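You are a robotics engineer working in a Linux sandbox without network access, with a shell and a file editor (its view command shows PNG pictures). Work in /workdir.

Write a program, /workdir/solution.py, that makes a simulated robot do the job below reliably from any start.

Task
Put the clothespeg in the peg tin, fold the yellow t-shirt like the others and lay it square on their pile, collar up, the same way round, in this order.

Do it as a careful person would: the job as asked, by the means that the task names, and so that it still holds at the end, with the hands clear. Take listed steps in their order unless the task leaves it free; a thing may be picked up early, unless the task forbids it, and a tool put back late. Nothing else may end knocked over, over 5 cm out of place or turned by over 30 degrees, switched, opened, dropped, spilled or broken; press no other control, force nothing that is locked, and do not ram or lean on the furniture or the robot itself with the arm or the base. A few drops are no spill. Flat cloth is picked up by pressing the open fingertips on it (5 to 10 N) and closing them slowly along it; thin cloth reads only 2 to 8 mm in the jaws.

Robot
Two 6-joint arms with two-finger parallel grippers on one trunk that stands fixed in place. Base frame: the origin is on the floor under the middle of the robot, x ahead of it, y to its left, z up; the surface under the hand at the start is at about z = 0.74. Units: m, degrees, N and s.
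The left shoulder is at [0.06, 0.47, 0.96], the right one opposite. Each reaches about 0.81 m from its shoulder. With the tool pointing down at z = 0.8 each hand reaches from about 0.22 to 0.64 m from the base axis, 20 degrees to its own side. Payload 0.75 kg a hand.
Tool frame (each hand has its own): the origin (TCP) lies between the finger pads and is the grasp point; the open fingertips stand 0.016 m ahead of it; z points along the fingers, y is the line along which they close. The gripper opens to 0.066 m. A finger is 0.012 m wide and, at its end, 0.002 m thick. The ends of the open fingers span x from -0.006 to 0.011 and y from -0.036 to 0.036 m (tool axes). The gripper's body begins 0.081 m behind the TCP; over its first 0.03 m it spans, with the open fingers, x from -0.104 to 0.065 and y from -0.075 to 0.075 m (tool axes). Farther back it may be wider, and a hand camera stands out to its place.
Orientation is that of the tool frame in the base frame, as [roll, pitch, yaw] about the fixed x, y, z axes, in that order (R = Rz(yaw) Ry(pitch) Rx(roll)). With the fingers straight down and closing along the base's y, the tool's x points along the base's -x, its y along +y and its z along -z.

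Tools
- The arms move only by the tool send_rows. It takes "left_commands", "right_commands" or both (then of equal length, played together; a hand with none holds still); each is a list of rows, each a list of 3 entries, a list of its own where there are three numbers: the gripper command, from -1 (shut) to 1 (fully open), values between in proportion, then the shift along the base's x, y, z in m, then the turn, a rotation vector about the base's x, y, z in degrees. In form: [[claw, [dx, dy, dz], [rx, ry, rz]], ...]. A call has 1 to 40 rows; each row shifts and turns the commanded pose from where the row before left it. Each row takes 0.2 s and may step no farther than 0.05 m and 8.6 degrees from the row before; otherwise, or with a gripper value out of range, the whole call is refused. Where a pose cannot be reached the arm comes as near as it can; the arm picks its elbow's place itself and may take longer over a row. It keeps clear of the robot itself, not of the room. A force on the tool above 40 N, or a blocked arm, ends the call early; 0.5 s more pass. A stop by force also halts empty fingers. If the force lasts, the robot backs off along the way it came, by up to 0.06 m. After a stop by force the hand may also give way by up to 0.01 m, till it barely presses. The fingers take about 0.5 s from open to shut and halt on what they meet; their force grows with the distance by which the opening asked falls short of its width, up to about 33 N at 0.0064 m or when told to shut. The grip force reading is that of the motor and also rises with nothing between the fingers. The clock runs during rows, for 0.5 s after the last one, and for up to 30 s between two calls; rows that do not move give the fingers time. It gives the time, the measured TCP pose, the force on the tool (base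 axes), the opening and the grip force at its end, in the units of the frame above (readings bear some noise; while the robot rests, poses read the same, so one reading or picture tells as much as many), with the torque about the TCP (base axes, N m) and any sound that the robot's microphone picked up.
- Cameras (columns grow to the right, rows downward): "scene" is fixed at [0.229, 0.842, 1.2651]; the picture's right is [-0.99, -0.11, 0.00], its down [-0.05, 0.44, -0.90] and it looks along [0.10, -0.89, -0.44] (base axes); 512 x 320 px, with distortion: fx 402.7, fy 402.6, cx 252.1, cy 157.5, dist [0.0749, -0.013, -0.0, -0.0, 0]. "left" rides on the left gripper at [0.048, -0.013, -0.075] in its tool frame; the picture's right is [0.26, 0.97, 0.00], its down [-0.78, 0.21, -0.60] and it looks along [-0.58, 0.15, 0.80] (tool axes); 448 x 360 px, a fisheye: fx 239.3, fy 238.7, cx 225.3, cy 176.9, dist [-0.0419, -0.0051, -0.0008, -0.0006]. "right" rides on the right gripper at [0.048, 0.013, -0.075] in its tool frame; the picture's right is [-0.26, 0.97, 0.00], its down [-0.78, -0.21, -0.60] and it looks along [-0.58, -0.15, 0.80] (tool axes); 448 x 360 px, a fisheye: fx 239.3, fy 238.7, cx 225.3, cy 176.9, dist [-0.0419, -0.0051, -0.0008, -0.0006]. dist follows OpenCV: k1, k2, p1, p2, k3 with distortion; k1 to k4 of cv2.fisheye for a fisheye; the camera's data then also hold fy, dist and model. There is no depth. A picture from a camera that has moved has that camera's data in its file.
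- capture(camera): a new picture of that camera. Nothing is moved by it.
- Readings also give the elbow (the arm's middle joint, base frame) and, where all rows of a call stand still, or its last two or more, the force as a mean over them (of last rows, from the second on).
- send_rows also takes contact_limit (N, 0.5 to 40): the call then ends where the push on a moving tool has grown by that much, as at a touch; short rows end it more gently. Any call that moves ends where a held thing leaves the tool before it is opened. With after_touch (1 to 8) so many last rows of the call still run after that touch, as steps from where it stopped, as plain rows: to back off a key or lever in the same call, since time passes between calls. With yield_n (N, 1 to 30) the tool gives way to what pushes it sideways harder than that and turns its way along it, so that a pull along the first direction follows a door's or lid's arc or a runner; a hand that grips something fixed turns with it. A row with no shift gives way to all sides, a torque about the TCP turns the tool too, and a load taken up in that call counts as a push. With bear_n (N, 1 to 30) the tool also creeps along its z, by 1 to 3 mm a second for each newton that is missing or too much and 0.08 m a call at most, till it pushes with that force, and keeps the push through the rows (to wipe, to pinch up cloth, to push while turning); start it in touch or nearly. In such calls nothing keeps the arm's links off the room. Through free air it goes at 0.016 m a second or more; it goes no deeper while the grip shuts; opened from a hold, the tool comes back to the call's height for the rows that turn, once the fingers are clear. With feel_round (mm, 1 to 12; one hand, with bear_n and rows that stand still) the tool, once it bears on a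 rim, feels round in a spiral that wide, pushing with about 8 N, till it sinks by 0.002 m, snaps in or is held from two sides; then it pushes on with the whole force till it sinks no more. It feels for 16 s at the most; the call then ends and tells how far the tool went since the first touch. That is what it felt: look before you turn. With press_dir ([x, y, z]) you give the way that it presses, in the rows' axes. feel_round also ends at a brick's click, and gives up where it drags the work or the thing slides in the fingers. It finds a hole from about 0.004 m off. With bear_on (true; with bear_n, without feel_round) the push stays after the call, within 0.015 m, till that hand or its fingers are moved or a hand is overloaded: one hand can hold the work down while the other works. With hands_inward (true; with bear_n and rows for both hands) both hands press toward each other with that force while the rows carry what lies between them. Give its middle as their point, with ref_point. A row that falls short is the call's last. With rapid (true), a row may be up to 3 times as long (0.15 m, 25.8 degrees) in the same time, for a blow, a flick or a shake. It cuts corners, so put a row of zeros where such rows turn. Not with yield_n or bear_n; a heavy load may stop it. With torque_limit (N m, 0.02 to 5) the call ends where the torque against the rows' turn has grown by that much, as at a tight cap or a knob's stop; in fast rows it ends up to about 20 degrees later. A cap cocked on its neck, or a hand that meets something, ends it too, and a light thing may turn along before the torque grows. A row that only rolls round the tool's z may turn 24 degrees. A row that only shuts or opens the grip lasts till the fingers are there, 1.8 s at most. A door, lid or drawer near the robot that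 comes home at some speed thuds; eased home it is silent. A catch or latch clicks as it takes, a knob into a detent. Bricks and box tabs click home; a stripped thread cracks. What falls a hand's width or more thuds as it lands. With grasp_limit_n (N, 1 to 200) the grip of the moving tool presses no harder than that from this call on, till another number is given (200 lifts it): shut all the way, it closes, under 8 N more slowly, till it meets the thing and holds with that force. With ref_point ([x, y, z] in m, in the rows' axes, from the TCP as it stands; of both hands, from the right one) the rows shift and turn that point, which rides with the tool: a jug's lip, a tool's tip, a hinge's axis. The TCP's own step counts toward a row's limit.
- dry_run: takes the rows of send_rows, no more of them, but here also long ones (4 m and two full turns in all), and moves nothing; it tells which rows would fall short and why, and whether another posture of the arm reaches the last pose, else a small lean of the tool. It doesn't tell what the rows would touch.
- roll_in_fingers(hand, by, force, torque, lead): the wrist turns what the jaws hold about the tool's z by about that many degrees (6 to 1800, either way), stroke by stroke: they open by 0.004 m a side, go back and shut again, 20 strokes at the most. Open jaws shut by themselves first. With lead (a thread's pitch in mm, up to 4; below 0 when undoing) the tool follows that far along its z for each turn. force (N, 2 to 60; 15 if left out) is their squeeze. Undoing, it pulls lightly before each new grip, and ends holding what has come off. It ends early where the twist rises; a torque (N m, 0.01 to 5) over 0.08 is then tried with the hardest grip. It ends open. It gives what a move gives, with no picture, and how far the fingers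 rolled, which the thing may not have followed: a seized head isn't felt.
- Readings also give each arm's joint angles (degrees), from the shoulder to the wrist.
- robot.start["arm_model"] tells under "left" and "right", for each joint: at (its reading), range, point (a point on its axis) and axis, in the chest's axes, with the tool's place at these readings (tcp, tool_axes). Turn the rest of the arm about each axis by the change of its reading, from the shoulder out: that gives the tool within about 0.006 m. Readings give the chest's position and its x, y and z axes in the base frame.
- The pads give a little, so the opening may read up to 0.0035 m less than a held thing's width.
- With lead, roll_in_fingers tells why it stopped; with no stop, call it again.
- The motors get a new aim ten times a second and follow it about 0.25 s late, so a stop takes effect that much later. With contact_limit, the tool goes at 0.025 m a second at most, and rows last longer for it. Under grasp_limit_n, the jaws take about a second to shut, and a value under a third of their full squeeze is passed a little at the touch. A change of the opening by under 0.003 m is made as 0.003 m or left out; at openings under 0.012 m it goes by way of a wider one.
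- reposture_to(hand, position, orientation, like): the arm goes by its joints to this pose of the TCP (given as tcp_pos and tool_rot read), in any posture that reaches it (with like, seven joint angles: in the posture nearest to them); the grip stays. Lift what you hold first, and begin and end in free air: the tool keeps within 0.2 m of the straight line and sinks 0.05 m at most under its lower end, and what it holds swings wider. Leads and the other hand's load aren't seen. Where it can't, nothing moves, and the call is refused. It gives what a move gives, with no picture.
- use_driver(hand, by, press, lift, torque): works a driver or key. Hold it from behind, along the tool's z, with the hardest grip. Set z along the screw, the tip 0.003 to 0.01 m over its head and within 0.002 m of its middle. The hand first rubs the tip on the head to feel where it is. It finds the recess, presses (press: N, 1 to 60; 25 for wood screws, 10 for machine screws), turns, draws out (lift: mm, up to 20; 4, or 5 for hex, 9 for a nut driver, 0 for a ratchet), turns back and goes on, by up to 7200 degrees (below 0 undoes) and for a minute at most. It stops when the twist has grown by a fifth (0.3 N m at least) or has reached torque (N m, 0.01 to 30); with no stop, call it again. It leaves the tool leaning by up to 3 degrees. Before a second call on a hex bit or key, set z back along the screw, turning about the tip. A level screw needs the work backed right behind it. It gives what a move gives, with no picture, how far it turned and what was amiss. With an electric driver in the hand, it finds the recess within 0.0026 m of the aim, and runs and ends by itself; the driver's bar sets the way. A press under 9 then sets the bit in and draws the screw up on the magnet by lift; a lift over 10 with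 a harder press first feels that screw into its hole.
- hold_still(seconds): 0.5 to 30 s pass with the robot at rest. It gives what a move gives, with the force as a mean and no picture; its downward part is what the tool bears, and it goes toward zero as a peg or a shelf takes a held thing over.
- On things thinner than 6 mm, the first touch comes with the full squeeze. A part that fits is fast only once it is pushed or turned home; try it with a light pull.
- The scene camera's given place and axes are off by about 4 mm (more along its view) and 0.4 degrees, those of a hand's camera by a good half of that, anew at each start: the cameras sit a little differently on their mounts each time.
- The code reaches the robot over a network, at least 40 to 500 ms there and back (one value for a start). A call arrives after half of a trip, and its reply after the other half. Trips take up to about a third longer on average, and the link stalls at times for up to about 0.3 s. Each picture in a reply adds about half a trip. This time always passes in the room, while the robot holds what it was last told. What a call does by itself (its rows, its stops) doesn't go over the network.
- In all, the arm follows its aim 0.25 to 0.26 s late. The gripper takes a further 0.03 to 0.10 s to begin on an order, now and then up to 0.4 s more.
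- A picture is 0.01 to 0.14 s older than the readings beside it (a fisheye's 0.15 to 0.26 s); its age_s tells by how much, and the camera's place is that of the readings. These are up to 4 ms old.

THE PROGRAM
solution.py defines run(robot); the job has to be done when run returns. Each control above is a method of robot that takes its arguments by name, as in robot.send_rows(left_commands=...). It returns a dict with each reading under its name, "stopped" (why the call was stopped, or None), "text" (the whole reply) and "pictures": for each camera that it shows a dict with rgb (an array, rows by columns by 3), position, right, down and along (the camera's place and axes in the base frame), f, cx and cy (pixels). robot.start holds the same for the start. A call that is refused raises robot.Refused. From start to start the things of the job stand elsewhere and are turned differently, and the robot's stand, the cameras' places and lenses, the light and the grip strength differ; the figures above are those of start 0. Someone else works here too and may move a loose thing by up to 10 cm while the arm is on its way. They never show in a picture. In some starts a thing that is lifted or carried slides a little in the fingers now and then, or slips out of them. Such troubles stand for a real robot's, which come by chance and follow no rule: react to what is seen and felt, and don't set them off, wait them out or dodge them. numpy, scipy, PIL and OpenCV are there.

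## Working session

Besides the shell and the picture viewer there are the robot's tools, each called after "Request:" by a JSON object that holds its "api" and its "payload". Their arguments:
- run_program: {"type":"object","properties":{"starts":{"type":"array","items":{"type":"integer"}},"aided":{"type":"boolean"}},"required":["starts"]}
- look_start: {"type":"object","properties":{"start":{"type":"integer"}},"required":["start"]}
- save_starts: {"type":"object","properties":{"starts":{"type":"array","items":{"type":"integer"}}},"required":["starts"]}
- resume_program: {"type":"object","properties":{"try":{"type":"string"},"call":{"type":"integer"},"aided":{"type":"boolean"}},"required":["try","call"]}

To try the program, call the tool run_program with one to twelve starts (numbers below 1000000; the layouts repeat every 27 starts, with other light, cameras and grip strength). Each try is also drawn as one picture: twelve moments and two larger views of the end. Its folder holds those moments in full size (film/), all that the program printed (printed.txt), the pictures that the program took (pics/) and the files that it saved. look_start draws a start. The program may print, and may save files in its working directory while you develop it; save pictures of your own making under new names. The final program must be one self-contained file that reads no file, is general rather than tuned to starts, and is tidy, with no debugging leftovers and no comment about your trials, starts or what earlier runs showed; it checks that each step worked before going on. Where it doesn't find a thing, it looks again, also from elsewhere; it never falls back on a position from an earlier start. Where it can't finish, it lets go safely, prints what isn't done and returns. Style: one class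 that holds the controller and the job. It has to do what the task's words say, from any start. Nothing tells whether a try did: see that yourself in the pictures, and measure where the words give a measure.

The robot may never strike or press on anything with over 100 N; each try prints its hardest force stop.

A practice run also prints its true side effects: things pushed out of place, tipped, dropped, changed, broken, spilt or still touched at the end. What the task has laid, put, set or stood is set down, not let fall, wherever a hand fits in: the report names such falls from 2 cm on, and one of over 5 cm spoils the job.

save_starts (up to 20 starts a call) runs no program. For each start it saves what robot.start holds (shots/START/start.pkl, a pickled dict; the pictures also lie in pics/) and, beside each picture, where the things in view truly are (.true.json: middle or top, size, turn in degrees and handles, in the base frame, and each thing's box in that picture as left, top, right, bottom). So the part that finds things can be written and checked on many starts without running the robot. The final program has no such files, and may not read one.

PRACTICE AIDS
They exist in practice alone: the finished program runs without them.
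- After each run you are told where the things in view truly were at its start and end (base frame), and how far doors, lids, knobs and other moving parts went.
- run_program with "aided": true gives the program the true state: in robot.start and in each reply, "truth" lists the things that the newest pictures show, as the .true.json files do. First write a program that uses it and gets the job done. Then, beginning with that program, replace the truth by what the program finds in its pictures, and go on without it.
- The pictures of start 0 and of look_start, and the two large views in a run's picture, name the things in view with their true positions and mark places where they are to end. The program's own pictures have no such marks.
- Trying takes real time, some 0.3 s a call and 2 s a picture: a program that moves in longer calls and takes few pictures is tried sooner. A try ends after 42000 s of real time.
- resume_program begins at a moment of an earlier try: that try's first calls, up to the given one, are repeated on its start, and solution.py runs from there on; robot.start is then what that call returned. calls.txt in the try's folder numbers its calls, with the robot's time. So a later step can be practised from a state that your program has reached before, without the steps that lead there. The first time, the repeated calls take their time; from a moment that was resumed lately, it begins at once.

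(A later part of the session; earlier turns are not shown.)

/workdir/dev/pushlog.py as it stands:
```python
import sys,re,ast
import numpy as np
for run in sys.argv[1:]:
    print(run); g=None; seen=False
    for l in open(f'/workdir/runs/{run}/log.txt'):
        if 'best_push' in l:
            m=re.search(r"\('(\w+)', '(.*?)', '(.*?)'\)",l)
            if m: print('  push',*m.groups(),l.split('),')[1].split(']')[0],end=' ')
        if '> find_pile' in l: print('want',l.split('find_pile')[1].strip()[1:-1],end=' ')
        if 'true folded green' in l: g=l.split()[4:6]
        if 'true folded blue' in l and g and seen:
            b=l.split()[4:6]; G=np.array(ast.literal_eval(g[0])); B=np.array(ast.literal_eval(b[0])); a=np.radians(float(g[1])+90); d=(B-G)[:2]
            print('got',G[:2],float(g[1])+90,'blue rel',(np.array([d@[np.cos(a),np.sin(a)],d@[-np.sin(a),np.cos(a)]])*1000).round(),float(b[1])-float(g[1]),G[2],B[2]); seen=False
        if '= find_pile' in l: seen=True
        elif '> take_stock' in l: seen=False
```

```bash
cd /workdir/dev; python3 pushlog.py 023_start30 023_start53 023_start49 | sed 's/np.float64//' | cut -c1-200; grep -E "\.push " ../runs/023_start53/log.txt | sed 's/stops so far.*//; s/| l \[0.34[^|]*//; s/\[[0-9.]* s,\([0-9]*\) rows,real [0-9\/]*\]//' | sed -n 45,125p | cut -c1-110
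```

```text
023_start30
want [0.466, -0.485, 3.832] got [ 0.466 -0.482] 3.0 blue rel [12. -7.] -3.0 0.771 0.75
  push right [0.494, -0.575, 93.209] [0.495, -0.446, 110.398]  (6.2) want [0.44, -0.37, 20.398] got [ 0.44  -0.348] 24.0 blue rel [10. -7.] -3.0 0.771 0.75
  push right [0.357, -0.294, 294.47] [0.38, -0.383, 314.523]  (4.6) want [0.479, -0.412, 44.523] got [ 0.478 -0.408] 45.0 blue rel [ 6. -5.] -3.0 0.771 0.75
  push right [0.578, -0.443, 135.07] [0.542, -0.387, 149.394]  (3.6) want [0.439, -0.385, 59.394] got [ 0.428 -0.367] 62.0 blue rel [ 6. -0.] -2.0 0.771 0.75
  push right [0.413, -0.494, 62.682] [0.517, -0.262, 119.978]  (2.1) want [0.425, -0.183, 119.978] got [ 0.43  -0.174] 108.0 blue rel [9. 2.] -4.0 0.771 0.75
  push right [0.509, -0.276, 108.034] [0.51, -0.263, 110.899]  (1.7) want [0.432, -0.17, 110.899] got [ 0.428 -0.167] 109.0 blue rel [7. 2.] -4.0 0.771 0.75
want [0.432, -0.173, 109.254] got [ 0.428 -0.167] 109.0 blue rel [7. 2.] -4.0 0.771 0.75
  push right [0.39, -0.065, 290.001] [0.442, -0.206, 290.001]  (7.0) want [0.481, -0.313, 110.001] got [ 0.484 -0.314] 112.0 blue rel [ 5. -1.] -4.0 0.771 0.75
  push right [0.474, -0.196, 293.665] [0.554, -0.474, 227.775]  (5.3) want [0.448, -0.532, 47.775] got [ 0.469 -0.531] 62.0 blue rel [2. 3.] -3.0 0.771 0.75
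  push right [0.379, -0.615, 61.055] [0.391, -0.55, 46.731]  (4.7) want [0.498, -0.495, 46.731] got [ 0.499 -0.488] 57.0 blue rel [1. 3.] -4.0 0.771 0.75
  push right [0.545, -0.587, 145.386] [0.44, -0.532, 119.603]  (3.8) want [0.439, -0.429, 29.603] got [ 0.441 -0.413] 28.0 blue rel [ 3. -4.] -2.0 0.771 0.75
  push right [0.442, -0.313, 297.572] [0.504, -0.398, 274.654]  (1.3) want [0.462, -0.492, 4.654] got [ 0.464 -0.491] 5.0 blue rel [8. 1.] -3.0 0.771 0.75
want [0.464, -0.494, 3.204] got [ 0.464 -0.491] 5.0 blue rel [8. 1.] -3.0 0.771 0.75
023_start53
want [0.383, -0.443, 5.593] got [ 0.377 -0.443] 5.0 blue rel [13. -5.] -3.0 0.771 0.75
  push right [0.438, -0.529, 95.292] [0.446, -0.45, 112.481]  (8.1) want [0.365, -0.386, 22.481] got [ 0.363 -0.371] 25.0 blue rel [10. -8.] -3.0 0.771 0.75
  push right [0.325, -0.292, 296.28] [0.418, -0.48, 296.28]  (7.1) want [0.458, -0.561, 26.28] got [ 0.457 -0.56 ] 24.0 blue rel [10. -5.] -1.0 0.771 0.75
  push right [0.545, -0.622, 114.961] [0.486, -0.476, 149.338]  (5.5) want [0.383, -0.473, 59.338] got [ 0.375 -0.455] 60.0 blue rel [7. 3.] -1.0 0.771 0.75
  push right [0.342, -0.567, 60.907] [0.465, -0.273, 103.878]  (2.5) want [0.419, -0.167, 103.878] got [ 0.415 -0.167] 100.0 blue rel [9. 5.] 0.0 0.771 0.75
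want [0.421, -0.17, 100.658] got [ 0.415 -0.167] 100.0 blue rel [9. 5.] 0.0 0.771 0.75
  push right [0.479, -0.278, 100.763] [0.488, -0.212, 115.087]  (8.3) want [0.403, -0.126, 115.087] got [ 0.399 -0.125] 107.0 blue rel [8. 2.] 0.0 0.771 0.75
  push right [0.346, -0.031, 289.151] [0.351, -0.074, 294.881]  (7.9) want [0.417, -0.169, 114.881] got [ 0.407 -0.164] 111.0 blue rel [ 6. -1.] 0.0 0.771 0.75
  push right [0.406, -0.049, 292.146] [0.469, -0.354, 220.527]  (5.3) want [0.356, -0.398, 40.527] got [ 0.361 -0.415] 56.0 blue rel [-0.  4.] -1.0 0.771 0.75
  push right [0.391, -0.3, 236.741] [0.339, -0.342, 251.065]  (8.9) want [0.34, -0.462, 71.065] got [ 0.328 -0.468] 65.0 blue rel [1. 6.] -1.0 0.771 0.75
  push right [0.319, -0.592, 65.782] [0.406, -0.447, 103.024]  (8.5) want [0.341, -0.345, 103.024] got [ 0.341 -0.335] 95.0 blue rel [7. 5.] -1.0 0.771 0.75
  push right [0.311, -0.23, 276.283] [0.309, -0.35, 292.04]  (6.7) want [0.37, -0.448, 112.04] got [ 0.368 -0.455] 98.0 blue rel [6. 7.] -1.0 0.771 0.75
  push right [0.372, -0.345, 279.826] [0.412, -0.556, 251.178]  (6.1) want [0.356, -0.658, 71.178] got [ 0.358 -0.661] 71.0 blue rel [2. 3.] -2.0 0.771 0.75
  push right [0.29, -0.76, 72.919] [0.304, -0.629, 44.271]  (4.2) want [0.413, -0.578, 44.271] got [ 0.415 -0.581] 48.0 blue rel [-1.  4.] -2.0 0.771 0.75
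  push right [0.342, -0.669, 48.793] [0.368, -0.639, 48.793]  (3.8) want [0.443, -0.553, 48.793] got [ 0.44  -0.552] 50.0 blue rel [-1.  4.] -2.0 0.771 0.75
  push right [0.481, -0.649, 141.594] [0.338, -0.535, 101.487]  (1.7) want [0.369, -0.437, 11.487] got [ 0.366 -0.434] 12.0 blue rel [5. 6.] 0.0 0.771 0.75
want [0.366, -0.431, 12.254] got [ 0.366 -0.434] 12.0 blue rel [5. 6.] 0.0 0.771 0.75
023_start49
want [0.412, -0.233, 3.433] got [ 0.412 -0.233] 2.0 blue rel [12. -6.] -2.0 0.771 0.75
  push right [0.356, -0.146, 273.256] [0.345, -0.238, 293.309]  (6.6) want [0.427, -0.301, 23.309] got [ 0.426 -0.307] 24.0 blue rel [10. -4.] -3.0 0.771 0.75
  push right [0.508, -0.371, 114.641] [0.494, -0.306, 128.965]  (5.3) want [0.399, -0.267, 38.965] got [ 0.399 -0.252] 43.0 blue rel [  5. -13.] -5.0 0.771 0.75
  push right [0.3, -0.226, 313.683] [0.351, -0.302, 333.736]  (4.0) want [0.454, -0.297, 63.736] got [ 0.453 -0.29 ] 66.0 blue rel [ 4. -2.] -4.0 0.771 0.75
  push right [0.446, -0.414, 67.094] [0.534, -0.24, 110.066]  (2.3) want [0.457, -0.147, 110.066] got [ 0.455 -0.143] 104.0 blue rel [8. 1.] -6.0 0.771 0.75
want [0.457, -0.146, 104.882] got [ 0.455 -0.143] 104.0 blue rel [8. 1.] -6.0 0.771 0.75
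  push right [0.456, -0.266, 103.596] [0.403, -0.09, 79.246]  (9.2) want [0.444, 0.018, 79.246] got [0.457 0.018] 86.0 blue rel [ 1. -6.] -4.0 0.771 0.75
  push left [0.457, 0.127, 265.237] [0.44, -0.072, 265.237]  (8.3) want [0.431, -0.186, 85.237] got [ 0.445 -0.187] 88.0 blue rel [ 1. -3.] -3.0 0.771 0.75
  push right [0.524, -0.246, 177.427] [0.472, -0.257, 165.968]  (6.4) want [0.397, -0.187, 75.968] got [ 0.386 -0.173] 73.0 blue rel [ 1. -2.] -2.0 0.771 0.75
  push right [0.307, -0.098, 341.112] [0.398, -0.112, 321.059]  (5.1) want [0.437, -0.208, 51.059] got [ 0.386 -0.173] 73.0 blue rel [ 1. -2.] -2.0 0.771 0.75
  push right [0.306, -0.098, 340.998] [0.41, -0.118, 318.08]  (5.1) want [0.444, -0.215, 48.08] got [ 0.453 -0.216] 46.0 blue rel [-2.  1.] -1.0 0.771 0.75
  push right [0.469, -0.311, 134.175] [0.385, -0.247, 111.256]  (3.7) want [0.399, -0.145, 21.256] got [ 0.399 -0.135] 22.0 blue rel [2. 0.] -1.0 0.771 0.75
  push right [0.362, -0.041, 288.752] [0.391, -0.127, 288.752]  (3.4) want [0.42, -0.212, 18.752] got [ 0.418 -0.21 ] 16.0 blue rel [4. 5.] 1.0 0.771 0.75
  push right [0.439, -0.1, 283.507] [0.459, -0.135, 274.912]  (1.2) want [0.417, -0.229, 4.912] got [ 0.421 -0.242] 1.0 blue rel [5. 6.] 0.0 0.771 0.75
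want [0.418, -0.229, -1.794] got [ 0.421 -0.242] 1.0 blue rel [5. 6.] 0.0 0.771 0.75
#243 return_pile.push   | r [0.348,-0.063,0.763] e[-10,9,4] lean 27 F[1,7,4] w65.9
#244 return_pile.push   | r [0.332,-0.025,0.882] e[1,-4,-14] lean 28 F[0,-1,-2] w65.9
#249 return_pile.push   | r [0.391,-0.013,0.775] e[1,-4,1] lean 14 F[-1,-2,2] w65.9
#250 return_pile.push   | r [0.39,-0.009,0.762] e[0,-4,0] lean 13 F[0,-1,1] w65.9
#251 return_pile.push   | r [0.403,-0.04,0.766] e[-5,1,-3] lean 21 F[1,3,0] w65.9
#252 return_pile.push   | r [0.416,-0.051,0.765] e[-6,1,-3] lean 21 F[1,3,0] w65.9
#253 return_pile.push   | r [0.452,-0.094,0.765] e[-5,0,-4] lean 21 F[-5,-5,1] w65.9
#254 return_pile.push   | r [0.479,-0.14,0.766] e[-3,-2,-7] lean 23 F[0,0,0] w65.9
#255 return_pile.push   | r [0.494,-0.19,0.767] e[-4,2,-3] lean 27 F[-4,-2,1] w65.9
#256 return_pile.push   | r [0.5,-0.245,0.765] e[-7,12,-1] lean 28 F[6,7,4] w65.9
#257 return_pile.push   | r [0.496,-0.304,0.763] e[-6,11,0] lean 28 F[2,4,3] w65.9
#258 return_pile.push   | r [0.48,-0.358,0.762] e[-3,14,2] lean 27 F[5,6,7] w65.9
#259 return_pile.push   | r [0.517,-0.328,0.883] e[-5,-4,-13] lean 29 F[0,0,-2] w65.9
#264 return_pile.push   | r [0.414,-0.265,0.774] e[0,-1,5] lean 27 F[0,0,1] w65.9
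#265 return_pile.push   | r [0.414,-0.265,0.756] e[-1,-1,3] lean 28 F[-1,-1,1] w65.9
#266 return_pile.push   | r [0.395,-0.294,0.761] e[-3,1,-4] lean 28 F[4,2,-1] w65.9
#267 return_pile.push   | r [0.385,-0.302,0.764] e[-3,-1,-5] lean 28 F[5,2,-3] w65.9
#268 return_pile.push   | r [0.344,-0.334,0.765] e[0,-1,1] lean 28 F[4,3,-2] w65.9
#269 return_pile.push   | r [0.359,-0.287,0.884] e[-3,-5,-4] lean 29 F[1,0,-2] w65.9
#274 return_pile.push   | r [0.301,-0.631,0.774] e[0,1,5] lean 27 F[0,-2,1] w65.9
#275 return_pile.push   | r [0.301,-0.632,0.756] e[-2,3,5] lean 27 F[0,1,2] w65.9
#276 return_pile.push   | r [0.316,-0.6,0.761] e[-3,0,0] lean 27 F[0,-3,-2] w65.9
#277 return_pile.push   | r [0.327,-0.591,0.761] e[-4,2,3] lean 27 F[-2,0,1] w65.9
#278 return_pile.push   | r [0.365,-0.552,0.759] e[-4,2,4] lean 27 F[-3,0,2] w65.9
#279 return_pile.push   | r [0.393,-0.506,0.758] e[-3,0,5] lean 27 F[-3,0,1] w65.9
#280 return_pile.push   | r [0.411,-0.455,0.757] e[-3,-1,5] lean 27 F[-3,0,0] w65.9
#281 return_pile.push   | r [0.422,-0.503,0.879] e[-4,6,-5] lean 28 F[0,1,-2] w65.9
#286 return_pile.push   | r [0.306,-0.188,0.774] e[-2,2,4] lean 27 F[0,0,1] w65.9
#287 return_pile.push   | r [0.309,-0.19,0.757] e[-3,2,5] lean 27 F[1,1,1] w65.9
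#288 return_pile.push   | r [0.313,-0.225,0.762] e[-5,0,-2] lean 28 F[2,4,-3] w65.9
#289 return_pile.push   | r [0.31,-0.256,0.763] e[-3,0,-1] lean 28 F[1,3,-4] w65.9
#290 return_pile.push   | r [0.307,-0.3,0.763] e[-2,2,1] lean 28 F[2,3,-3] w65.9
#291 return_pile.push   | r [0.309,-0.344,0.761] e[-2,2,1] lean 27 F[1,4,-2] w65.9
#292 return_pile.push   | r [0.29,-0.298,0.883] e[-1,-4,-1] lean 28 F[0,-1,-2] w65.9
#297 return_pile.push   | r [0.365,-0.303,0.774] e[0,1,6] lean 27 F[1,1,1] w65.9
#298 return_pile.push   | r [0.365,-0.304,0.755] e[-2,0,4] lean 27 F[-2,0,2] w65.9
#299 return_pile.push   | r [0.371,-0.338,0.76] e[-2,1,0] lean 28 F[2,2,-2] w65.9
#300 return_pile.push   | r [0.389,-0.379,0.761] e[-4,2,-1] lean 27 F[3,2,-3] w65.9
#301 return_pile.push   | r [0.404,-0.421,0.762] e[-6,3,0] lean 28 F[-1,1,0] w65.9
#302 return_pile.push   | r [0.414,-0.464,0.762] e[-6,2,1] lean 27 F[-2,0,-1] w65.9
#303 return_pile.push   | r [0.419,-0.508,0.761] e[-4,6,4] lean 27 F[-3,3,3] w65.9
#304 return_pile.push   | r [0.419,-0.553,0.758] e[-1,9,6] lean 27 F[-3,2,5] w65.9
#305 return_pile.push   | r [0.434,-0.509,0.879] e[-7,-3,-7] lean 28 F[0,-1,-2] w65.9
#310 return_pile.push   | r [0.278,-0.801,0.774] e[-2,2,6] lean 27 F[0,0,0] w65.9
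#311 return_pile.push   | r [0.28,-0.802,0.755] e[-4,7,4] lean 28 F[-2,4,2] w65.9
#312 return_pile.push   | r [0.29,-0.769,0.76] e[-7,3,-3] lean 28 F[2,-4,-3] w65.9
#313 return_pile.push   | r [0.289,-0.743,0.763] e[-5,3,-3] lean 28 F[0,-5,-2] w65.9
#314 return_pile.push   | r [0.291,-0.689,0.764] e[-3,2,1] lean 27 F[1,-4,-2] w65.9
#315 return_pile.push   | r [0.302,-0.637,0.762] e[-1,-3,5] lean 27 F[-2,-6,6] w65.9
#316 return_pile.push   | r [0.265,-0.669,0.881] e[0,8,0] lean 27 F[0,0,-3] w65.9
#321 return_pile.push   | r [0.314,-0.701,0.774] e[-3,0,6] lean 29 F[0,0,1] w65.9
#322 return_pile.push   | r [0.316,-0.701,0.755] e[-4,4,4] lean 29 F[-2,3,5] w65.8
#323 return_pile.push   | r [0.339,-0.675,0.76] e[-4,2,-1] lean 29 F[0,-3,-1] w65.9
#324 return_pile.push   | r [0.367,-0.646,0.761] e[-5,2,-2] lean 29 F[1,-3,-3] w65.9
#325 return_pile.push   | r [0.334,-0.684,0.885] e[-1,6,-4] lean 29 F[1,1,-3] w65.9
#330 return_pile.push   | r [0.514,-0.675,0.774] e[0,3,3] lean 27 F[1,0,1] w65.9
#331 return_pile.push   | r [0.513,-0.678,0.758] e[0,6,2] lean 26 F[2,-1,1] w65.9
#332 return_pile.push   | r [0.486,-0.657,0.763] e[-4,1,-8] lean 29 F[8,-5,-1] w65.9
#333 return_pile.push   | r [0.463,-0.647,0.767] e[-3,6,-8] lean 29 F[6,-4,-2] w65.9
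#334 return_pile.push   | r [0.417,-0.623,0.768] e[-3,5,-5] lean 28 F[4,-4,-3] w65.9
#335 return_pile.push   | r [0.376,-0.589,0.766] e[-2,2,-2] lean 28 F[4,-2,-2] w65.9
#336 return_pile.push   | r [0.342,-0.546,0.764] e[-2,-2,3] lean 27 F[2,-4,-2] w65.9
#337 return_pile.push   | r [0.352,-0.592,0.883] e[-3,7,-3] lean 28 F[0,0,-3] w65.9
```

```bash
cd /workdir/dev; ls; wc -l part*.py; cat part1.py
```

```text
__pycache__
both.py
core.py
dev.py
devjob.py
ed.py
exp.py
exp2.py
exp3.py
fake.py
final.py
job.py
lib.py
lies.py
mk.sh
montage.py
orth.py
out
part1.py
part2.py
part2_v1.py
part3.py
part3_v1.py
pinchlog.py
pushfit.py
pushlog.py
reg.py
scenes.py
see.py
sheet.py
show.sh
stages.py
steps.py
stiff.py
t.py
t_cal.py
t_cal2.py
t_plan.py
t_push.py
t_sh.py
v2.py
v3.py
view.py
   418 part1.py
   164 part2.py
   169 part2_v1.py
   747 part3.py
   726 part3_v1.py
  2224 total
"""Puts the clothespeg in its tin, then folds the yellow t-shirt onto the pile of the others.

The shirt is opened out and laid face up, folded in half, and draped on the pile so that both of its sides turn
under. That takes both hands, so the tray and the pile are shifted for the while and put back at the end.
"""
from itertools import combinations, product
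from types import SimpleNamespace

import cv2
import numpy as np
from scipy import ndimage
from scipy.optimize import least_squares
from scipy.spatial.transform import Rotation

TABLE, RIM, PILE_TOP = 0.74, 0.78, 0.782
MIDDLE = 0.1
OPEN, SHUT = 1.0, -1.0
SIDE = {"left": 1, "right": -1}
OTHER = {"left": "right", "right": "left"}

UPPER_ARM, FOREARM, HAND, ELBOW_BEND = 0.3058, 0.3, 0.1997, np.radians(11.27)
FINGERTIP, REACH = 0.016, 0.594
DOWN = np.diag([-1.0, 1.0, -1.0])
FLANGE = np.array([[0, 0, 1.0], [0, 1, 0], [-1, 0, 0]])
PALM_BALLS = [[0, y, -0.096, 0.023] for y in np.linspace(-0.06, 0.06, 6)] + [
    [0, 0, -0.13, 0.033], [0, 0, -0.165, 0.033], [-0.05, 0, -0.115, 0.022], [-0.082, 0, -0.118, 0.03],
    [0.05, 0, -0.08, 0.022]]
HAND_BALLS = np.array([[0, 0, -0.015, 0.02], [0, 0, -0.055, 0.03]] + PALM_BALLS)

CELL = 0.004
MAP_X, MAP_Y = np.meshgrid(np.arange(0.12, 1.0, CELL), np.arange(-0.8, 0.8, CELL), indexing="ij")
MAP = np.stack([MAP_X, MAP_Y], -1)

# One half of each outline, as (along, across). A shirt's collar points along; the flat shirt's origin is on its hem.
SHIRT, FOLDED, TRAY, TIN = (np.concatenate([half, np.array(half)[::-1] * [1, -1]]) for half in (
    [[0.407, 0], [0.42, 0.06], [0.379, 0.14], [0.305, 0.25], [0.225, 0.2], [0.24, 0.153], [0, 0.146]],
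    [[0.096, 0], [0.106, 0.052], [0.095, 0.062], [0.085, 0.088], [-0.095, 0.083], [-0.106, 0.07]],
    [[0.135, 0.1], [0.12, 0.115], [-0.12, 0.115], [-0.135, 0.1]],
    [[0.08, 0.042], [-0.08, 0.042]]))
SHIRT_LENGTH, APPLE, APPLE_AREA = 0.42, 0.277, 0.0031
SHOULDER, HALF_FOLD, SIDE_FOLD = np.array([0.386, 0.127]), 0.2, 0.085


# ---------------------------------------------------------------- geometry

def wrap(angle, period=360):
    return (angle + period / 2) % period - period / 2


def hinge(x):
    return np.maximum(x, 0)


def length(v):
    return np.linalg.norm(v, axis=-1)


def unit(v):
    return np.asarray(v, float) / (length(v) + 1e-12)


def bearing(v):
    return np.degrees(np.arctan2(v[1], v[0]))


def toward(angle):
    return np.stack([np.cos(np.radians(angle)), np.sin(np.radians(angle))], -1)


def at(xy, z):
    xy = np.asarray(xy, float)[..., :2]
    return np.concatenate([xy, np.full(xy.shape[:-1] + (1,), z)], -1)


def placed(points, frame):
    """Points given in a frame (x, y, angle), in the base frame."""
    points, frame = np.asarray(points), np.asarray(frame)
    return frame[..., :2] + points[..., :1] * toward(frame[..., 2]) + points[..., 1:] * toward(frame[..., 2] + 90)


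def local(points, frame):
    """Points of the base frame in a frame (x, y, angle)."""
    frame = np.asarray(frame)
    offset, u = points - frame[..., :2], toward(frame[..., 2])
    return np.stack([offset[..., 0] * u[..., 0] + offset[..., 1] * u[..., 1],
                     offset[..., 1] * u[..., 0] - offset[..., 0] * u[..., 1]], -1)


def about(axis, radians):
    c, s, i, j = np.cos(radians), np.sin(radians), (axis + 1) % 3, (axis + 2) % 3
    R = np.eye(3)
    R[i, i], R[i, j], R[j, i], R[j, j] = c, -s, s, c
    return R


def leaning(lean, azimuth):
    """The rotation that swings a downward tool's tip toward the azimuth."""
    turn = about(2, np.radians(azimuth))
    return turn @ about(1, -np.radians(lean)) @ turn.T


def tool(yaw=0, lean=0, azimuth=None):
    """A downward tool whose camera looks toward yaw; its jaws close across that."""
    return leaning(lean, yaw if azimuth is None else azimuth) @ about(2, np.radians(yaw)) @ DOWN


def jaws(opening):
    return opening / 0.033 - 1


def block(frame, outline, top):
    """A thing that stands in the way, as a box around its outline."""
    return SimpleNamespace(frame=np.array(frame), half=np.max(outline, 0), top=top)


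def distance_to(box, points):
    beside = length(hinge(abs(local(points[..., :2], box.frame)) - box.half))
    return np.hypot(beside, hinge(points[..., 2] - box.top))


STAND = block([-0.1, 0, 0], [[0.3, 0.6]], 0.83)


# ---------------------------------------------------------------- the arms

def shoulder(hand):
    return np.array([0.06, 0.47 * SIDE[hand], 0.96])


def heading(hand, p):
    return bearing(np.asarray(p)[:2] - shoulder(hand)[:2])


def radius(hand, p):
    return length(np.asarray(p)[..., :2] - shoulder(hand)[:2])


def easy_yaw(hand, p, yaw):
    """Of yaw and its opposite, the one that needs the lesser roll of the wrist."""
    return heading(hand, p) + wrap(yaw - heading(hand, p), 180)


def elbow(hand, q):
    return shoulder(hand) + (about(2, -SIDE[hand] * q[0]) @ about(1, q[1] + ELBOW_BEND))[:, 2] * UPPER_ARM


def forward(hand, q):
    s = SIDE[hand]
    fore = about(2, -s * q[0]) @ about(1, q[1] + q[2] - np.pi / 2)
    wrist = fore @ about(0, -s * q[3]) @ about(1, q[4]) @ about(0, -s * q[5])
    return elbow(hand, q) + fore[:, 0] * FOREARM + wrist[:, 0] * HAND, wrist @ FLANGE


def inverse(hand, p, R):
    s = SIDE[hand]
    w = p - R[:, 2] * HAND - shoulder(hand)
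    d = np.sqrt(w @ w)
    waist = np.arctan2(w[1], w[0])
    rise = np.arccos(min(1, (UPPER_ARM**2 + d * d - FOREARM**2) / (2 * UPPER_ARM * d)))
    inner = np.arccos(max(-1, (UPPER_ARM**2 + FOREARM**2 - d * d) / (2 * UPPER_ARM * FOREARM)))
    q1 = np.arctan2(np.hypot(w[0], w[1]), w[2]) - rise - ELBOW_BEND
    q2 = np.pi - inner + ELBOW_BEND
    M = (about(2, waist) @ about(1, q1 + q2 - np.pi / 2)).T @ R @ FLANGE.T
    return np.array([-s * waist, q1, q2, -s * np.arctan2(M[1, 0], -M[2, 0]),
                     np.arctan2(np.hypot(M[1, 0], M[2, 0]), M[0, 0]), -s * np.arctan2(M[0, 1], M[0, 2])])


def strain(hand, p, R):
    """Above zero where the pose lies beyond the arm's reach or the wrist's bend."""
    q = np.degrees(inverse(hand, p, R))
    return max(length(p - R[:, 2] * HAND - shoulder(hand)) - REACH, (q[4] - 120) * 0.003, (q[1] - 67) * 0.0015)


def within_reach(hand, p, R):
    """The pose, leaned outward by as little as reach asks, and drawn in if that is not enough."""
    if strain(hand, p, R) <= 0:
        return p, R
    azimuth, offset = heading(hand, p), p - shoulder(hand)
    present = np.degrees(np.arctan2(R[:2, 2] @ toward(azimuth), -R[2, 2]))
    low, high = 0, max(0, np.degrees(np.arctan2(np.hypot(*offset[:2]), -offset[2])) - 26 - present)
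    for _ in range(9):
        middle = (low + high) / 2
        low, high = (low, middle) if strain(hand, p, leaning(middle, azimuth) @ R) <= 0 else (middle, high)
    R = leaning(high, azimuth) @ R
    for _ in range(40):
        excess = strain(hand, p, R)
        if excess <= 1e-4:
            break
        p = p - at(toward(azimuth), 0) * excess
    return p, R


def stance(tips, yaws, things, give, lean=0, seed=None):
    """Tool poses for given fingertips that are in reach and keep clear of each other and of the things.

    Each tool twists away from its yaw, and leans along and across it, by as little as it must; give weighs these.
    """
    def poses(x):
        turns = {hand: leaning(across, yaws[hand] + 90) @ tool(yaws[hand] + twist, lean + along, yaws[hand])
                 for hand, (twist, along, across) in zip(tips, x.reshape(-1, 3))}
        return {hand: dict(p=tips[hand] - R[:, 2] * FINGERTIP, R=R) for hand, R in turns.items()}

    def faults(x):
        found, hulls = [], []
        for hand, pose in poses(x).items():
            p, R = pose["p"], pose["R"]
            q, wrist = inverse(hand, p, R), p - R[:, 2] * HAND
            balls = np.r_[np.c_[HAND_BALLS[:, :3] @ R.T + p, HAND_BALLS[:, 3]],
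                          np.c_[np.linspace(wrist, elbow(hand, q), 8), np.full(8, 0.033)]]
            q, body = np.degrees(q), balls[2:]
            found += [length(wrist - shoulder(hand)) - REACH + 0.003, (q[1] - 66) * 0.0015, (q[4] - 118) * 0.002,
                      (22 - q[4]) * 0.001, (abs(q[3]) - 100) * 0.0003, (abs(q[5]) - 168) * 0.001,
                      TABLE + 0.012 - min(body[:, 2] - body[:, 3])]
            found += [0.014 - min(distance_to(box, body) - body[:, 3]) for box in (STAND, *things)]
            hulls.append(balls)
        if len(hulls) == 2:
            a, b = hulls
            found.append(0.018 - np.min(length(a[:, None, :3] - b[:, :3]) - a[:, None, 3] - b[:, 3]))
        return hinge(np.array(found))

    weights = np.tile(give, len(tips))
    x = np.zeros(len(weights)) if seed is None else seed
    if faults(0 * x).any():
        for softness in (0.01, 0.003, 0.001):
            x = least_squares(lambda y: np.r_[(y - 100) / weights, faults(y - 100) / softness], x + 100,
                              x_scale=10, diff_step=2e-3, max_nfev=12, ftol=1e-3).x - 100
    else:
        x = 0 * x
    return SimpleNamespace(poses=poses(x), turns=x, effort=length(x / weights), fault=faults(x).max())


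# ---------------------------------------------------------------- pictures

def picture(data):
    u, _, v = np.linalg.svd(np.array([data["right"], data["down"], data["along"]], float).T)
    return SimpleNamespace(
        rgb=np.asarray(data["rgb"]), position=np.array(data["position"], float), R=u @ v, colours=None,
        focal=np.array([data["f"], data.get("fy", data["f"])]), centre=np.array([data["cx"], data["cy"]]),
        dist=np.array(data.get("dist", np.zeros(5)), float), fisheye=data.get("model") == "fisheye")


def project(pic, points):
    c = (points - pic.position) @ pic.R
    r = np.hypot(c[..., 0], c[..., 1]) + 1e-12
    t = np.arctan2(r, c[..., 2]) if pic.fisheye else r / np.maximum(c[..., 2], 1e-3)
    terms = pic.dist[:4] if pic.fisheye else pic.dist[[0, 1, 4]]
    bent = t * np.polyval(np.r_[terms[::-1], 1], np.minimum(t * t, 2.2))
    return c[..., :2] * (bent / r)[..., None] * pic.focal + pic.centre


def rectify(pic, image, z):
    """The image as seen from straight above, for what lies at height z."""
    uv = project(pic, at(MAP, z)).astype(np.float32)
    return cv2.remap(np.asarray(image, np.float32), uv[..., 0], uv[..., 1], cv2.INTER_LINEAR)


def table_pixels(pic):
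    rgb = cv2.GaussianBlur(pic.rgb.astype(np.float32), (0, 0), 1.2)
    light = rgb.sum(2) + 1
    blue = (rgb[..., 2] - rgb[..., 0]) / light
    sure = (blue > 0.06) & (light > 150)
    if not sure.any():
        return sure
    return (blue > 0.55 * np.median(blue[sure])) & (light > 0.55 * np.median(light[sure]))


def table_grain(pic):
    """The table top's mottling on the map, and where it is seen."""
    sight = at(MAP, TABLE) - pic.position
    sight /= length(sight)[..., None]
    seen = rectify(pic, ndimage.binary_erosion(table_pixels(pic), iterations=3), TABLE) > 0.99
    seen = (seen & (sight @ pic.R[:, 2] > 0.45) & (sight[..., 2] < -0.33)).astype(np.float32)
    grey = np.log(cv2.GaussianBlur(pic.rgb.astype(np.float32), (0, 0), 0.8) @ np.float32([0.45, 0.4, 0.15]) + 5)
    grey = rectify(pic, grey, TABLE) * seen
    fine, coarse = (cv2.GaussianBlur(grey, (0, 0), s) / (cv2.GaussianBlur(seen, (0, 0), s) + 1e-4) for s in (0.9, 3))
    grain = (fine - coarse) * seen
    spread = 1.48 * np.median(abs(grain[seen > 0])) + 1e-6 if seen.any() else 1
    return np.clip(grain / spread, -2.5, 2.5).astype(np.float32), seen


def match_grain(first, second, search, half=14, stride=12):
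    """Pairs of map points at which two pictures show the same patch of the table."""
    (a, seen_a), (b, seen_b) = first, second
    size, pad = 2 * half + 1, half + search
    usable = (cv2.blur(seen_a, (size, size)) > 0.6) & (cv2.blur(seen_b, (size, size)) > 0.4)
    a, b, pairs = np.pad(a, half), np.pad(b, pad), []
    for i, j in np.argwhere(usable[::stride, ::stride]) * stride:
        score = cv2.matchTemplate(b[i:i + 2 * pad + 1, j:j + 2 * pad + 1], a[i:i + size, j:j + size], cv2.TM_CCORR)
        _, best, _, (v, u) = cv2.minMaxLoc(score)
        if not (0 < u < 2 * search and 0 < v < 2 * search) or best < 0.2 * size**2:
            continue
        before, after = score[[u - 1, u], [v, v - 1]], score[[u + 1, u], [v, v + 1]]
        shift = np.array([u, v]) - search + 0.5 * (before - after) / (before + after - 2 * best - 1e-6)
        score[max(0, u - 3):u + 4, max(0, v - 3):v + 4] = 0
        if score.max() < 0.72 * best:
            pairs.append([MAP[i, j], MAP[i, j] + shift * CELL])
    return np.reshape(pairs, (-1, 2, 2))


def colours(pic):
    """Sort a picture's pixels by their tint against the table's; the robot's own dark parts are not clear."""
    rgb = cv2.GaussianBlur(pic.rgb.astype(np.float32), (0, 0), 0.7) + 3
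    warm, green = np.log(rgb[..., 0] / rgb[..., 2]), np.log(rgb[..., 1] / np.sqrt(rgb[..., 0] * rgb[..., 2]))
    table = table_pixels(pic)
    table = table if table.sum() > 500 else np.ones_like(table)
    warm, green = warm - min(np.median(warm[table]), -0.2), green - np.clip(np.median(green[table]), -0.03, 0.05)
    light = rgb.max(2) / np.median(rgb.max(2)[table])
    core = (warm > 0.78) & (green > np.maximum(0.125, 0.11 * warm)) & (light > 0.3)
    yellow = ndimage.binary_dilation(core, iterations=3) & (warm > 0.66) & (green > 0.07)
    dark = (light < 0.62) & (abs(warm - 0.35) < 0.25) & (abs(green) < 0.1) | (light < 0.2)
    dark = ndimage.binary_dilation(ndimage.binary_opening(dark, iterations=2), iterations=3)
    return {"yellow": yellow, "clear": ~dark, "red": (warm > 0.6) & (green < -0.22),
            "green": (green > 0.13) & (abs(warm - 0.35) < 0.3) & (light > 0.3),
            "table": (warm < 0.19) & (abs(green) < 0.1) & (light > 0.3),
            "pale": (warm > 0.28) & (warm < 1.2) & (abs(green - 0.02) < 0.13) & (light > 0.6) & ~yellow}


def survey(pics, colour, z):
    """The share of the views that see a colour at each place of the map; near and steep views count most."""
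    votes, weights = 0, 1e-9
    for pic in pics:
        pic.colours = pic.colours or colours(pic)
        sight = at(MAP, z) - pic.position
        distance = length(sight)
        clear, found = np.moveaxis(rectify(pic, np.dstack([pic.colours["clear"], pic.colours[colour]]), z), -1, 0)
        weight = (clear > 0.99) * (sight @ pic.R[:, 2] > 0.3 * distance) * sight[..., 2]**6 / distance**8
        votes, weights = votes + weight * found, weights + weight
    return votes / weights


# ---------------------------------------------------------------- shapes on the map

def largest(mask, around=None):
    """The largest patch of a mask, or the one that is largest around a place, with its holes filled."""
    labels, _ = ndimage.label(ndimage.binary_opening(mask))
    counted = labels.ravel() if around is None else labels[length(MAP - around) < 0.08]
    return ndimage.binary_fill_holes(labels == 1 + np.argmax(np.bincount(counted, minlength=2)[1:]))


def area(mask):
    return mask.sum() * CELL**2


def overlap(a, b):
    return (a & b).sum() / max(1, (a | b).sum())


def painted(polygon):
    image = np.zeros(MAP_X.shape, np.uint8)
    cv2.fillPoly(image, [np.round((polygon - MAP[0, 0])[:, ::-1] / CELL * 16).astype(np.int32)], 1, shift=4)
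    return image > 0


def border(mask):
    contours, _ = cv2.findContours(mask.astype(np.uint8), cv2.RETR_EXTERNAL, cv2.CHAIN_APPROX_NONE)
    columns, rows = max(contours, key=len)[:, 0].T
    return MAP[rows, columns]


def convex(points):
    return cv2.convexHull(points.astype(np.float32))[:, 0].astype(float)


def hull_of(mask):
    return painted(convex(border(mask))) if mask.any() else mask


def dense(polygon, step=0.006):
    return np.concatenate([np.linspace(a, b, int(length(b - a) / step + 0.5), endpoint=False)
                           for a, b in zip(polygon, np.roll(polygon, -1, 0))])


def depth_in(mask):
    """The distance from a mask's edge, above zero inside it."""
    return (ndimage.distance_transform_edt(mask) - ndimage.distance_transform_edt(~mask) - mask + 0.5) * CELL


def lookup(field, points, order=1):
    return ndimage.map_coordinates(field, np.moveaxis((points - MAP[0, 0]) / CELL, -1, 0), order=order, mode="nearest")


def settle(misses, start, scales=(0.02, 0.005)):
    """Adjust frames (x, y, angle, ...) until most of the misses vanish; give them and their cost."""
    x, size = np.array(start, float), np.resize([0.01, 0.01, 3], len(start))
    for scale in scales:
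        result = least_squares(lambda y: misses(x + (y - 10) * size), np.full(len(x), 10.0), loss="cauchy",
                               f_scale=scale, diff_step=0.01, max_nfev=15)
        x = x + (result.x - 10) * size
    return x, result.cost


def fit_outline(mask, points, middle, angles):
    """The frame at which an outline's points lie best on a mask's edge, and the share of them that do."""
    depth = depth_in(mask)
    frame, _ = min((settle(lambda x: lookup(depth, placed(points, x)), [*middle, angle]) for angle in angles),
                   key=lambda fit: fit[1])
    return frame, np.mean(abs(lookup(depth, placed(points, frame))) < 0.01)


def find_thing(mask, outline, angles=range(0, 360, 45)):
    mask = largest(mask)
    if area(mask) < 0.5 * area(painted(outline + 0.5)):
        return None
    frame, share = fit_outline(mask, dense(outline), MAP[mask].mean(0), angles)
    return frame if share > 0.55 else None


def find_peg(pale, ground, where):
    """The best match for a pale bar of the peg's size with nothing but the ground around it: (score, frame)."""
    cells = np.stack(np.mgrid[-20:21, -20:21], -1) * CELL
    pale, ground, best = pale.astype(np.float32), ground.astype(np.float32), (0, np.zeros(3))
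    for angle in range(0, 180, 6):
        beyond = np.max(abs(local(cells, [0, 0, angle])) - [0.055, 0.008], -1)
        bar, ring = (np.float32(part / part.sum()) for part in (beyond < 0, abs(beyond - 0.012) < 0.005))
        score = (cv2.filter2D(pale, -1, bar - ring) * hinge(2 * cv2.filter2D(ground, -1, ring) - 1)) * where
        if score.max() > best[0]:
            best = (score.max(), np.r_[MAP.reshape(-1, 2)[score.argmax()], angle])
    return best
```

```bash
cd /workdir/dev; cat part2.py
```

```text
# ---------------------------------------------------------------- the shirt's lie

SHIRT_DEPTH = depth_in(painted(SHIRT + [0.3, 0]))
NO_CREASE = np.array([-1.0, 0, 0])


def shirt_depth(points, frame):
    return lookup(SHIRT_DEPTH, local(points, frame) + [0.3, 0])


def mirrored(points, crease):
    """A crease is a frame on the fold line whose first axis points into the cloth."""
    return placed(local(points, crease) * [-1, 1], crease)


def lying_at(points, frame, crease):
    """Where points of the flat shirt lie when it is folded over at a crease."""
    points = local(placed(points, frame), crease)
    return placed(np.stack([abs(points[..., 0]), points[..., 1]], -1), crease)


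def folded_depth(points, frame, crease):
    layers = np.maximum(shirt_depth(points, frame), shirt_depth(mirrored(points, crease), frame))
    return np.minimum(layers, local(points, crease)[..., 0])


def read_lie(mask):
    """Explain a silhouette as the shirt lying flat, or folded over once along one of the silhouette's sides."""
    depth, edge, outline = depth_in(mask), border(mask), dense(SHIRT, 0.015)
    edge = edge[::max(1, len(edge) // 100)]
    corners = cv2.approxPolyDP(convex(edge).astype(np.float32)[:, None], 0.015, True)[:, 0].astype(float)
    sides = sorted(zip(corners, np.roll(corners, -1, 0)), key=lambda side: -length(side[1] - side[0]))
    creases = [np.r_[(a + b) / 2, bearing(b - a) + 90] for a, b in sides[:3] if length(b - a) > 0.2]
    middles, angles = MAP[::5, ::5][mask[::5, ::5]], np.arange(0, 360, 10)[:, None]
    frames = np.concatenate([middles - 0.22 * toward(angles), np.repeat(angles[..., None], len(middles), 1)], -1)

    def misses(frame, crease, every=1):
        return np.concatenate([folded_depth(edge[::every], frame, crease),
                               hinge(-lookup(depth, lying_at(outline[::every], frame, crease)))], -1)

    lies = []
    for crease in [NO_CREASE] + creases:
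        cost = np.minimum(abs(misses(frames[:, :, None], crease, 3)), 0.03).mean(-1)
        least = cost.min(1)
        dips = np.flatnonzero((least <= np.roll(least, 1)) & (least <= np.roll(least, -1)))
        for i in sorted(dips, key=least.__getitem__)[:4]:
            x, rest = settle(lambda x: misses(x[:3], x[3:]), np.r_[frames[i, cost[i].argmin()], crease], (0.015, 0.006))
            lies.append(SimpleNamespace(frame=x[:3], crease=x[3:], cost=rest * (0.75 if crease is NO_CREASE else 1)))
    lie = min(lies, key=lambda lie: lie.cost)
    lie.mask, lie.depth, lie.overlap = mask, depth, overlap(mask, folded_depth(MAP, lie.frame, lie.crease) > 0)
    return lie


def collar_outline():
    top = dense(SHIRT)
    return top[(top[:, 0] > 0.3) & (abs(top[:, 1]) < 0.115)]


def find_shoulders(lie):
    """The frame that suits the collar's outline and a spot just inside the rim of each shoulder, if they show."""
    neck, ahead = lying_at([[SHOULDER[0], 0], [SHIRT_LENGTH, 0]], lie.frame, lie.crease)
    top = collar_outline() - [SHOULDER[0], 0]
    frame, _ = settle(lambda x: lookup(lie.depth, placed(top, x)), [*neck, bearing(ahead - neck)], (0.01, 0.004))
    lines = [placed(np.linspace([0.012, across], [-0.045, across], 30), frame) for across in SHOULDER[1] * np.r_[1, -1]]
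    spots = [line[lookup(lie.depth, line) > 0.008][:1] for line in lines]
    if np.mean(abs(lookup(lie.depth, placed(top, frame))) < 0.007) < 0.6 or not all(map(len, spots)):
        return None
    return SimpleNamespace(frame=np.r_[placed([-SHOULDER[0], 0], frame), frame[2]], spots=np.concatenate(spots))


def lies_open(mask, frame):
    """Whether the shirt's trunk lies flat, with little cloth anywhere else but in the sleeves."""
    along, across = np.moveaxis(local(MAP, frame), -1, 0)
    trunk = (abs(along - 0.24) < 0.13) & (abs(across) < 0.125)
    stray = (along > SHIRT_LENGTH + 0.012) | (along < 0.15) & (abs(across) > 0.185)
    return min(mask[trunk & (across * side > 0.05)].mean() for side in (1, -1)) > 0.93 and area(mask & stray) < 0.002


def fit_halved(mask, apple, guess):
    """The frame of the shirt folded in half, square to its fold, and how far along it that fold lies."""
    depth, collar, fold = depth_in(mask), collar_outline(), np.linspace([0, -0.1], [0, 0.1], 120)

    def misses(x):
        outline = placed(np.r_[collar, fold + [x[3], 0]], x[:3])
        return np.r_[lookup(depth, outline), np.repeat(local(apple, x[:3])[1] / 2, 60)]

    x, _ = settle(misses, [*(apple - APPLE * toward(guess)), guess, HALF_FOLD], (0.03, 0.01))
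    return x[:3], x[3]


# ---------------------------------------------------------------- pushing the pile

RUN_UP, SKIM, PUSH_LEAN, LOADED_LEAN = 0.035, 0.007, 22, 28
PUSH_WRISTS = (HAND + FINGERTIP) * toward([80, 60])
PUSH_KINDS = list(product((0, 90, 180, 270), (-5, -2.5, 0, 2.5, 5)))
POSE_STEP = np.array([0.02, 0.02, 10])
POSES = np.stack(np.mgrid[14:37, -36:8, :36], -1) * POSE_STEP


def pose_cells(frames):
    cells = (frames - POSES[0, 0, 0]) / POSE_STEP
    return np.clip(cells[..., 0], 0, 22), np.clip(cells[..., 1], 0, 43), cells[..., 2] % 36


def pose_lookup(field, frames):
    return ndimage.map_coordinates(np.dstack([field, field[..., :1]]), pose_cells(frames), order=1)


def arc(starts, face, bend, travel):
    """The pile's frames, and the fingertips' (x, y, way), as one of its faces is pushed along a circle."""
    behind, aside = (0.114, -0.008 * bend) if face % 180 == 0 else (0.09, -0.01 * bend)
    turned, starts = np.degrees(bend * travel)[:, None], starts[..., None, :]
    shifts = (travel * np.sinc(turned[:, 0] / 360))[:, None] * toward(face + turned[:, 0] / 2)
    touches = placed([-behind, aside], np.c_[shifts, turned + face])
    return (np.concatenate([placed(shifts, starts), starts[..., 2:] + turned], -1),
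            np.concatenate([placed(touches, starts), starts[..., 2:] + turned + face], -1))


def push_toil(path, travel, room):
    """For each hand, what it costs to push so far along a path; endless from where it lacks reach or room."""
    ways, toil = toward(path[..., 2]), {}
    tips = path[..., :2] - np.where(travel > 0, 0, RUN_UP)[:, None] * ways
    aside = 0.033 * ways[..., ::-1] * [1, -1]
    free = (np.minimum(lookup(room, tips + aside, 0), lookup(room, tips - aside, 0)) > 0.022) & (tips[..., 0] > 0.27)
    for hand, effort in (("left", 1.8), ("right", 1)):
        stretch = np.minimum(*(np.hypot(radius(hand, tips - back * ways), up - 0.21) for back, up in PUSH_WRISTS))
        easy = free & (stretch < REACH - 0.008) & (radius(hand, tips - 0.06 * ways) > 0.28)
        toil[hand] = np.where(np.logical_and.accumulate(easy, -1) & (travel > 0), effort + 2 * travel, np.inf)
    return toil


def push_guide(error, room, table):
    """For each pose of the pile: the risk of passing there, and the toil left, on average, till error is under 1."""
    clearance = np.min([lookup(room, placed(point, POSES)) for point in dense(convex(FOLDED * 1.07), 0.04)], 0)
    risk = (hinge(0.025 - clearance) / 0.012)**2 + hinge(0.06 - clearance) / 0.06
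    risk += (hinge(0.115 - lookup(table, POSES[..., :2])) / 0.025)**2
    travel, moves = np.arange(16) * 0.02, []
    for face, bend in PUSH_KINDS:
        frames, path = arc(POSES, face, bend, travel)
        cells = np.ravel_multi_index(np.rint(pose_cells(frames)).astype(int), risk.shape, mode="wrap")
        toil = np.minimum(*push_toil(path, travel, room).values()) + np.maximum.accumulate(risk.ravel()[cells], -1)
        moves.append((cells.astype(np.uint16), toil.astype(np.float32)))
    rest = np.full(risk.shape, 40.0)
    for _ in range(14):
        best = np.min([(toil + np.float32(rest.ravel())[cells]).min(-1) for cells, toil in moves], 0)
        rest = np.where(error(POSES) < 1, error(POSES) / 2, np.minimum(best, 40))
        rest = ndimage.gaussian_filter(rest, 0.5, mode=("nearest", "nearest", "wrap"))
    return SimpleNamespace(risk=risk, rest=rest, room=room, error=error)


def best_push(frame, guide):
    """The hand, the fingertips' path and the pile's next frame for the push that leaves the least toil."""
    travel, options = np.arange(31) * 0.01, []
    for face, bend in PUSH_KINDS:
        frames, path = arc(frame, face, bend, travel)
        after = np.where(guide.error(frames) < 0.8, guide.error(frames) / 2,
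                         pose_lookup(guide.rest, frames) + 2.0 * (travel < 0.035))
        after += np.maximum.accumulate(pose_lookup(guide.risk, frames))
        for hand, toil in push_toil(path, travel, guide.room).items():
            n = np.argmin(toil + after)
            options.append(SimpleNamespace(toil=(toil + after)[n], hand=hand, path=path[:n + 1], frame=frames[n]))
    return min(options, key=lambda option: option.toil)
```

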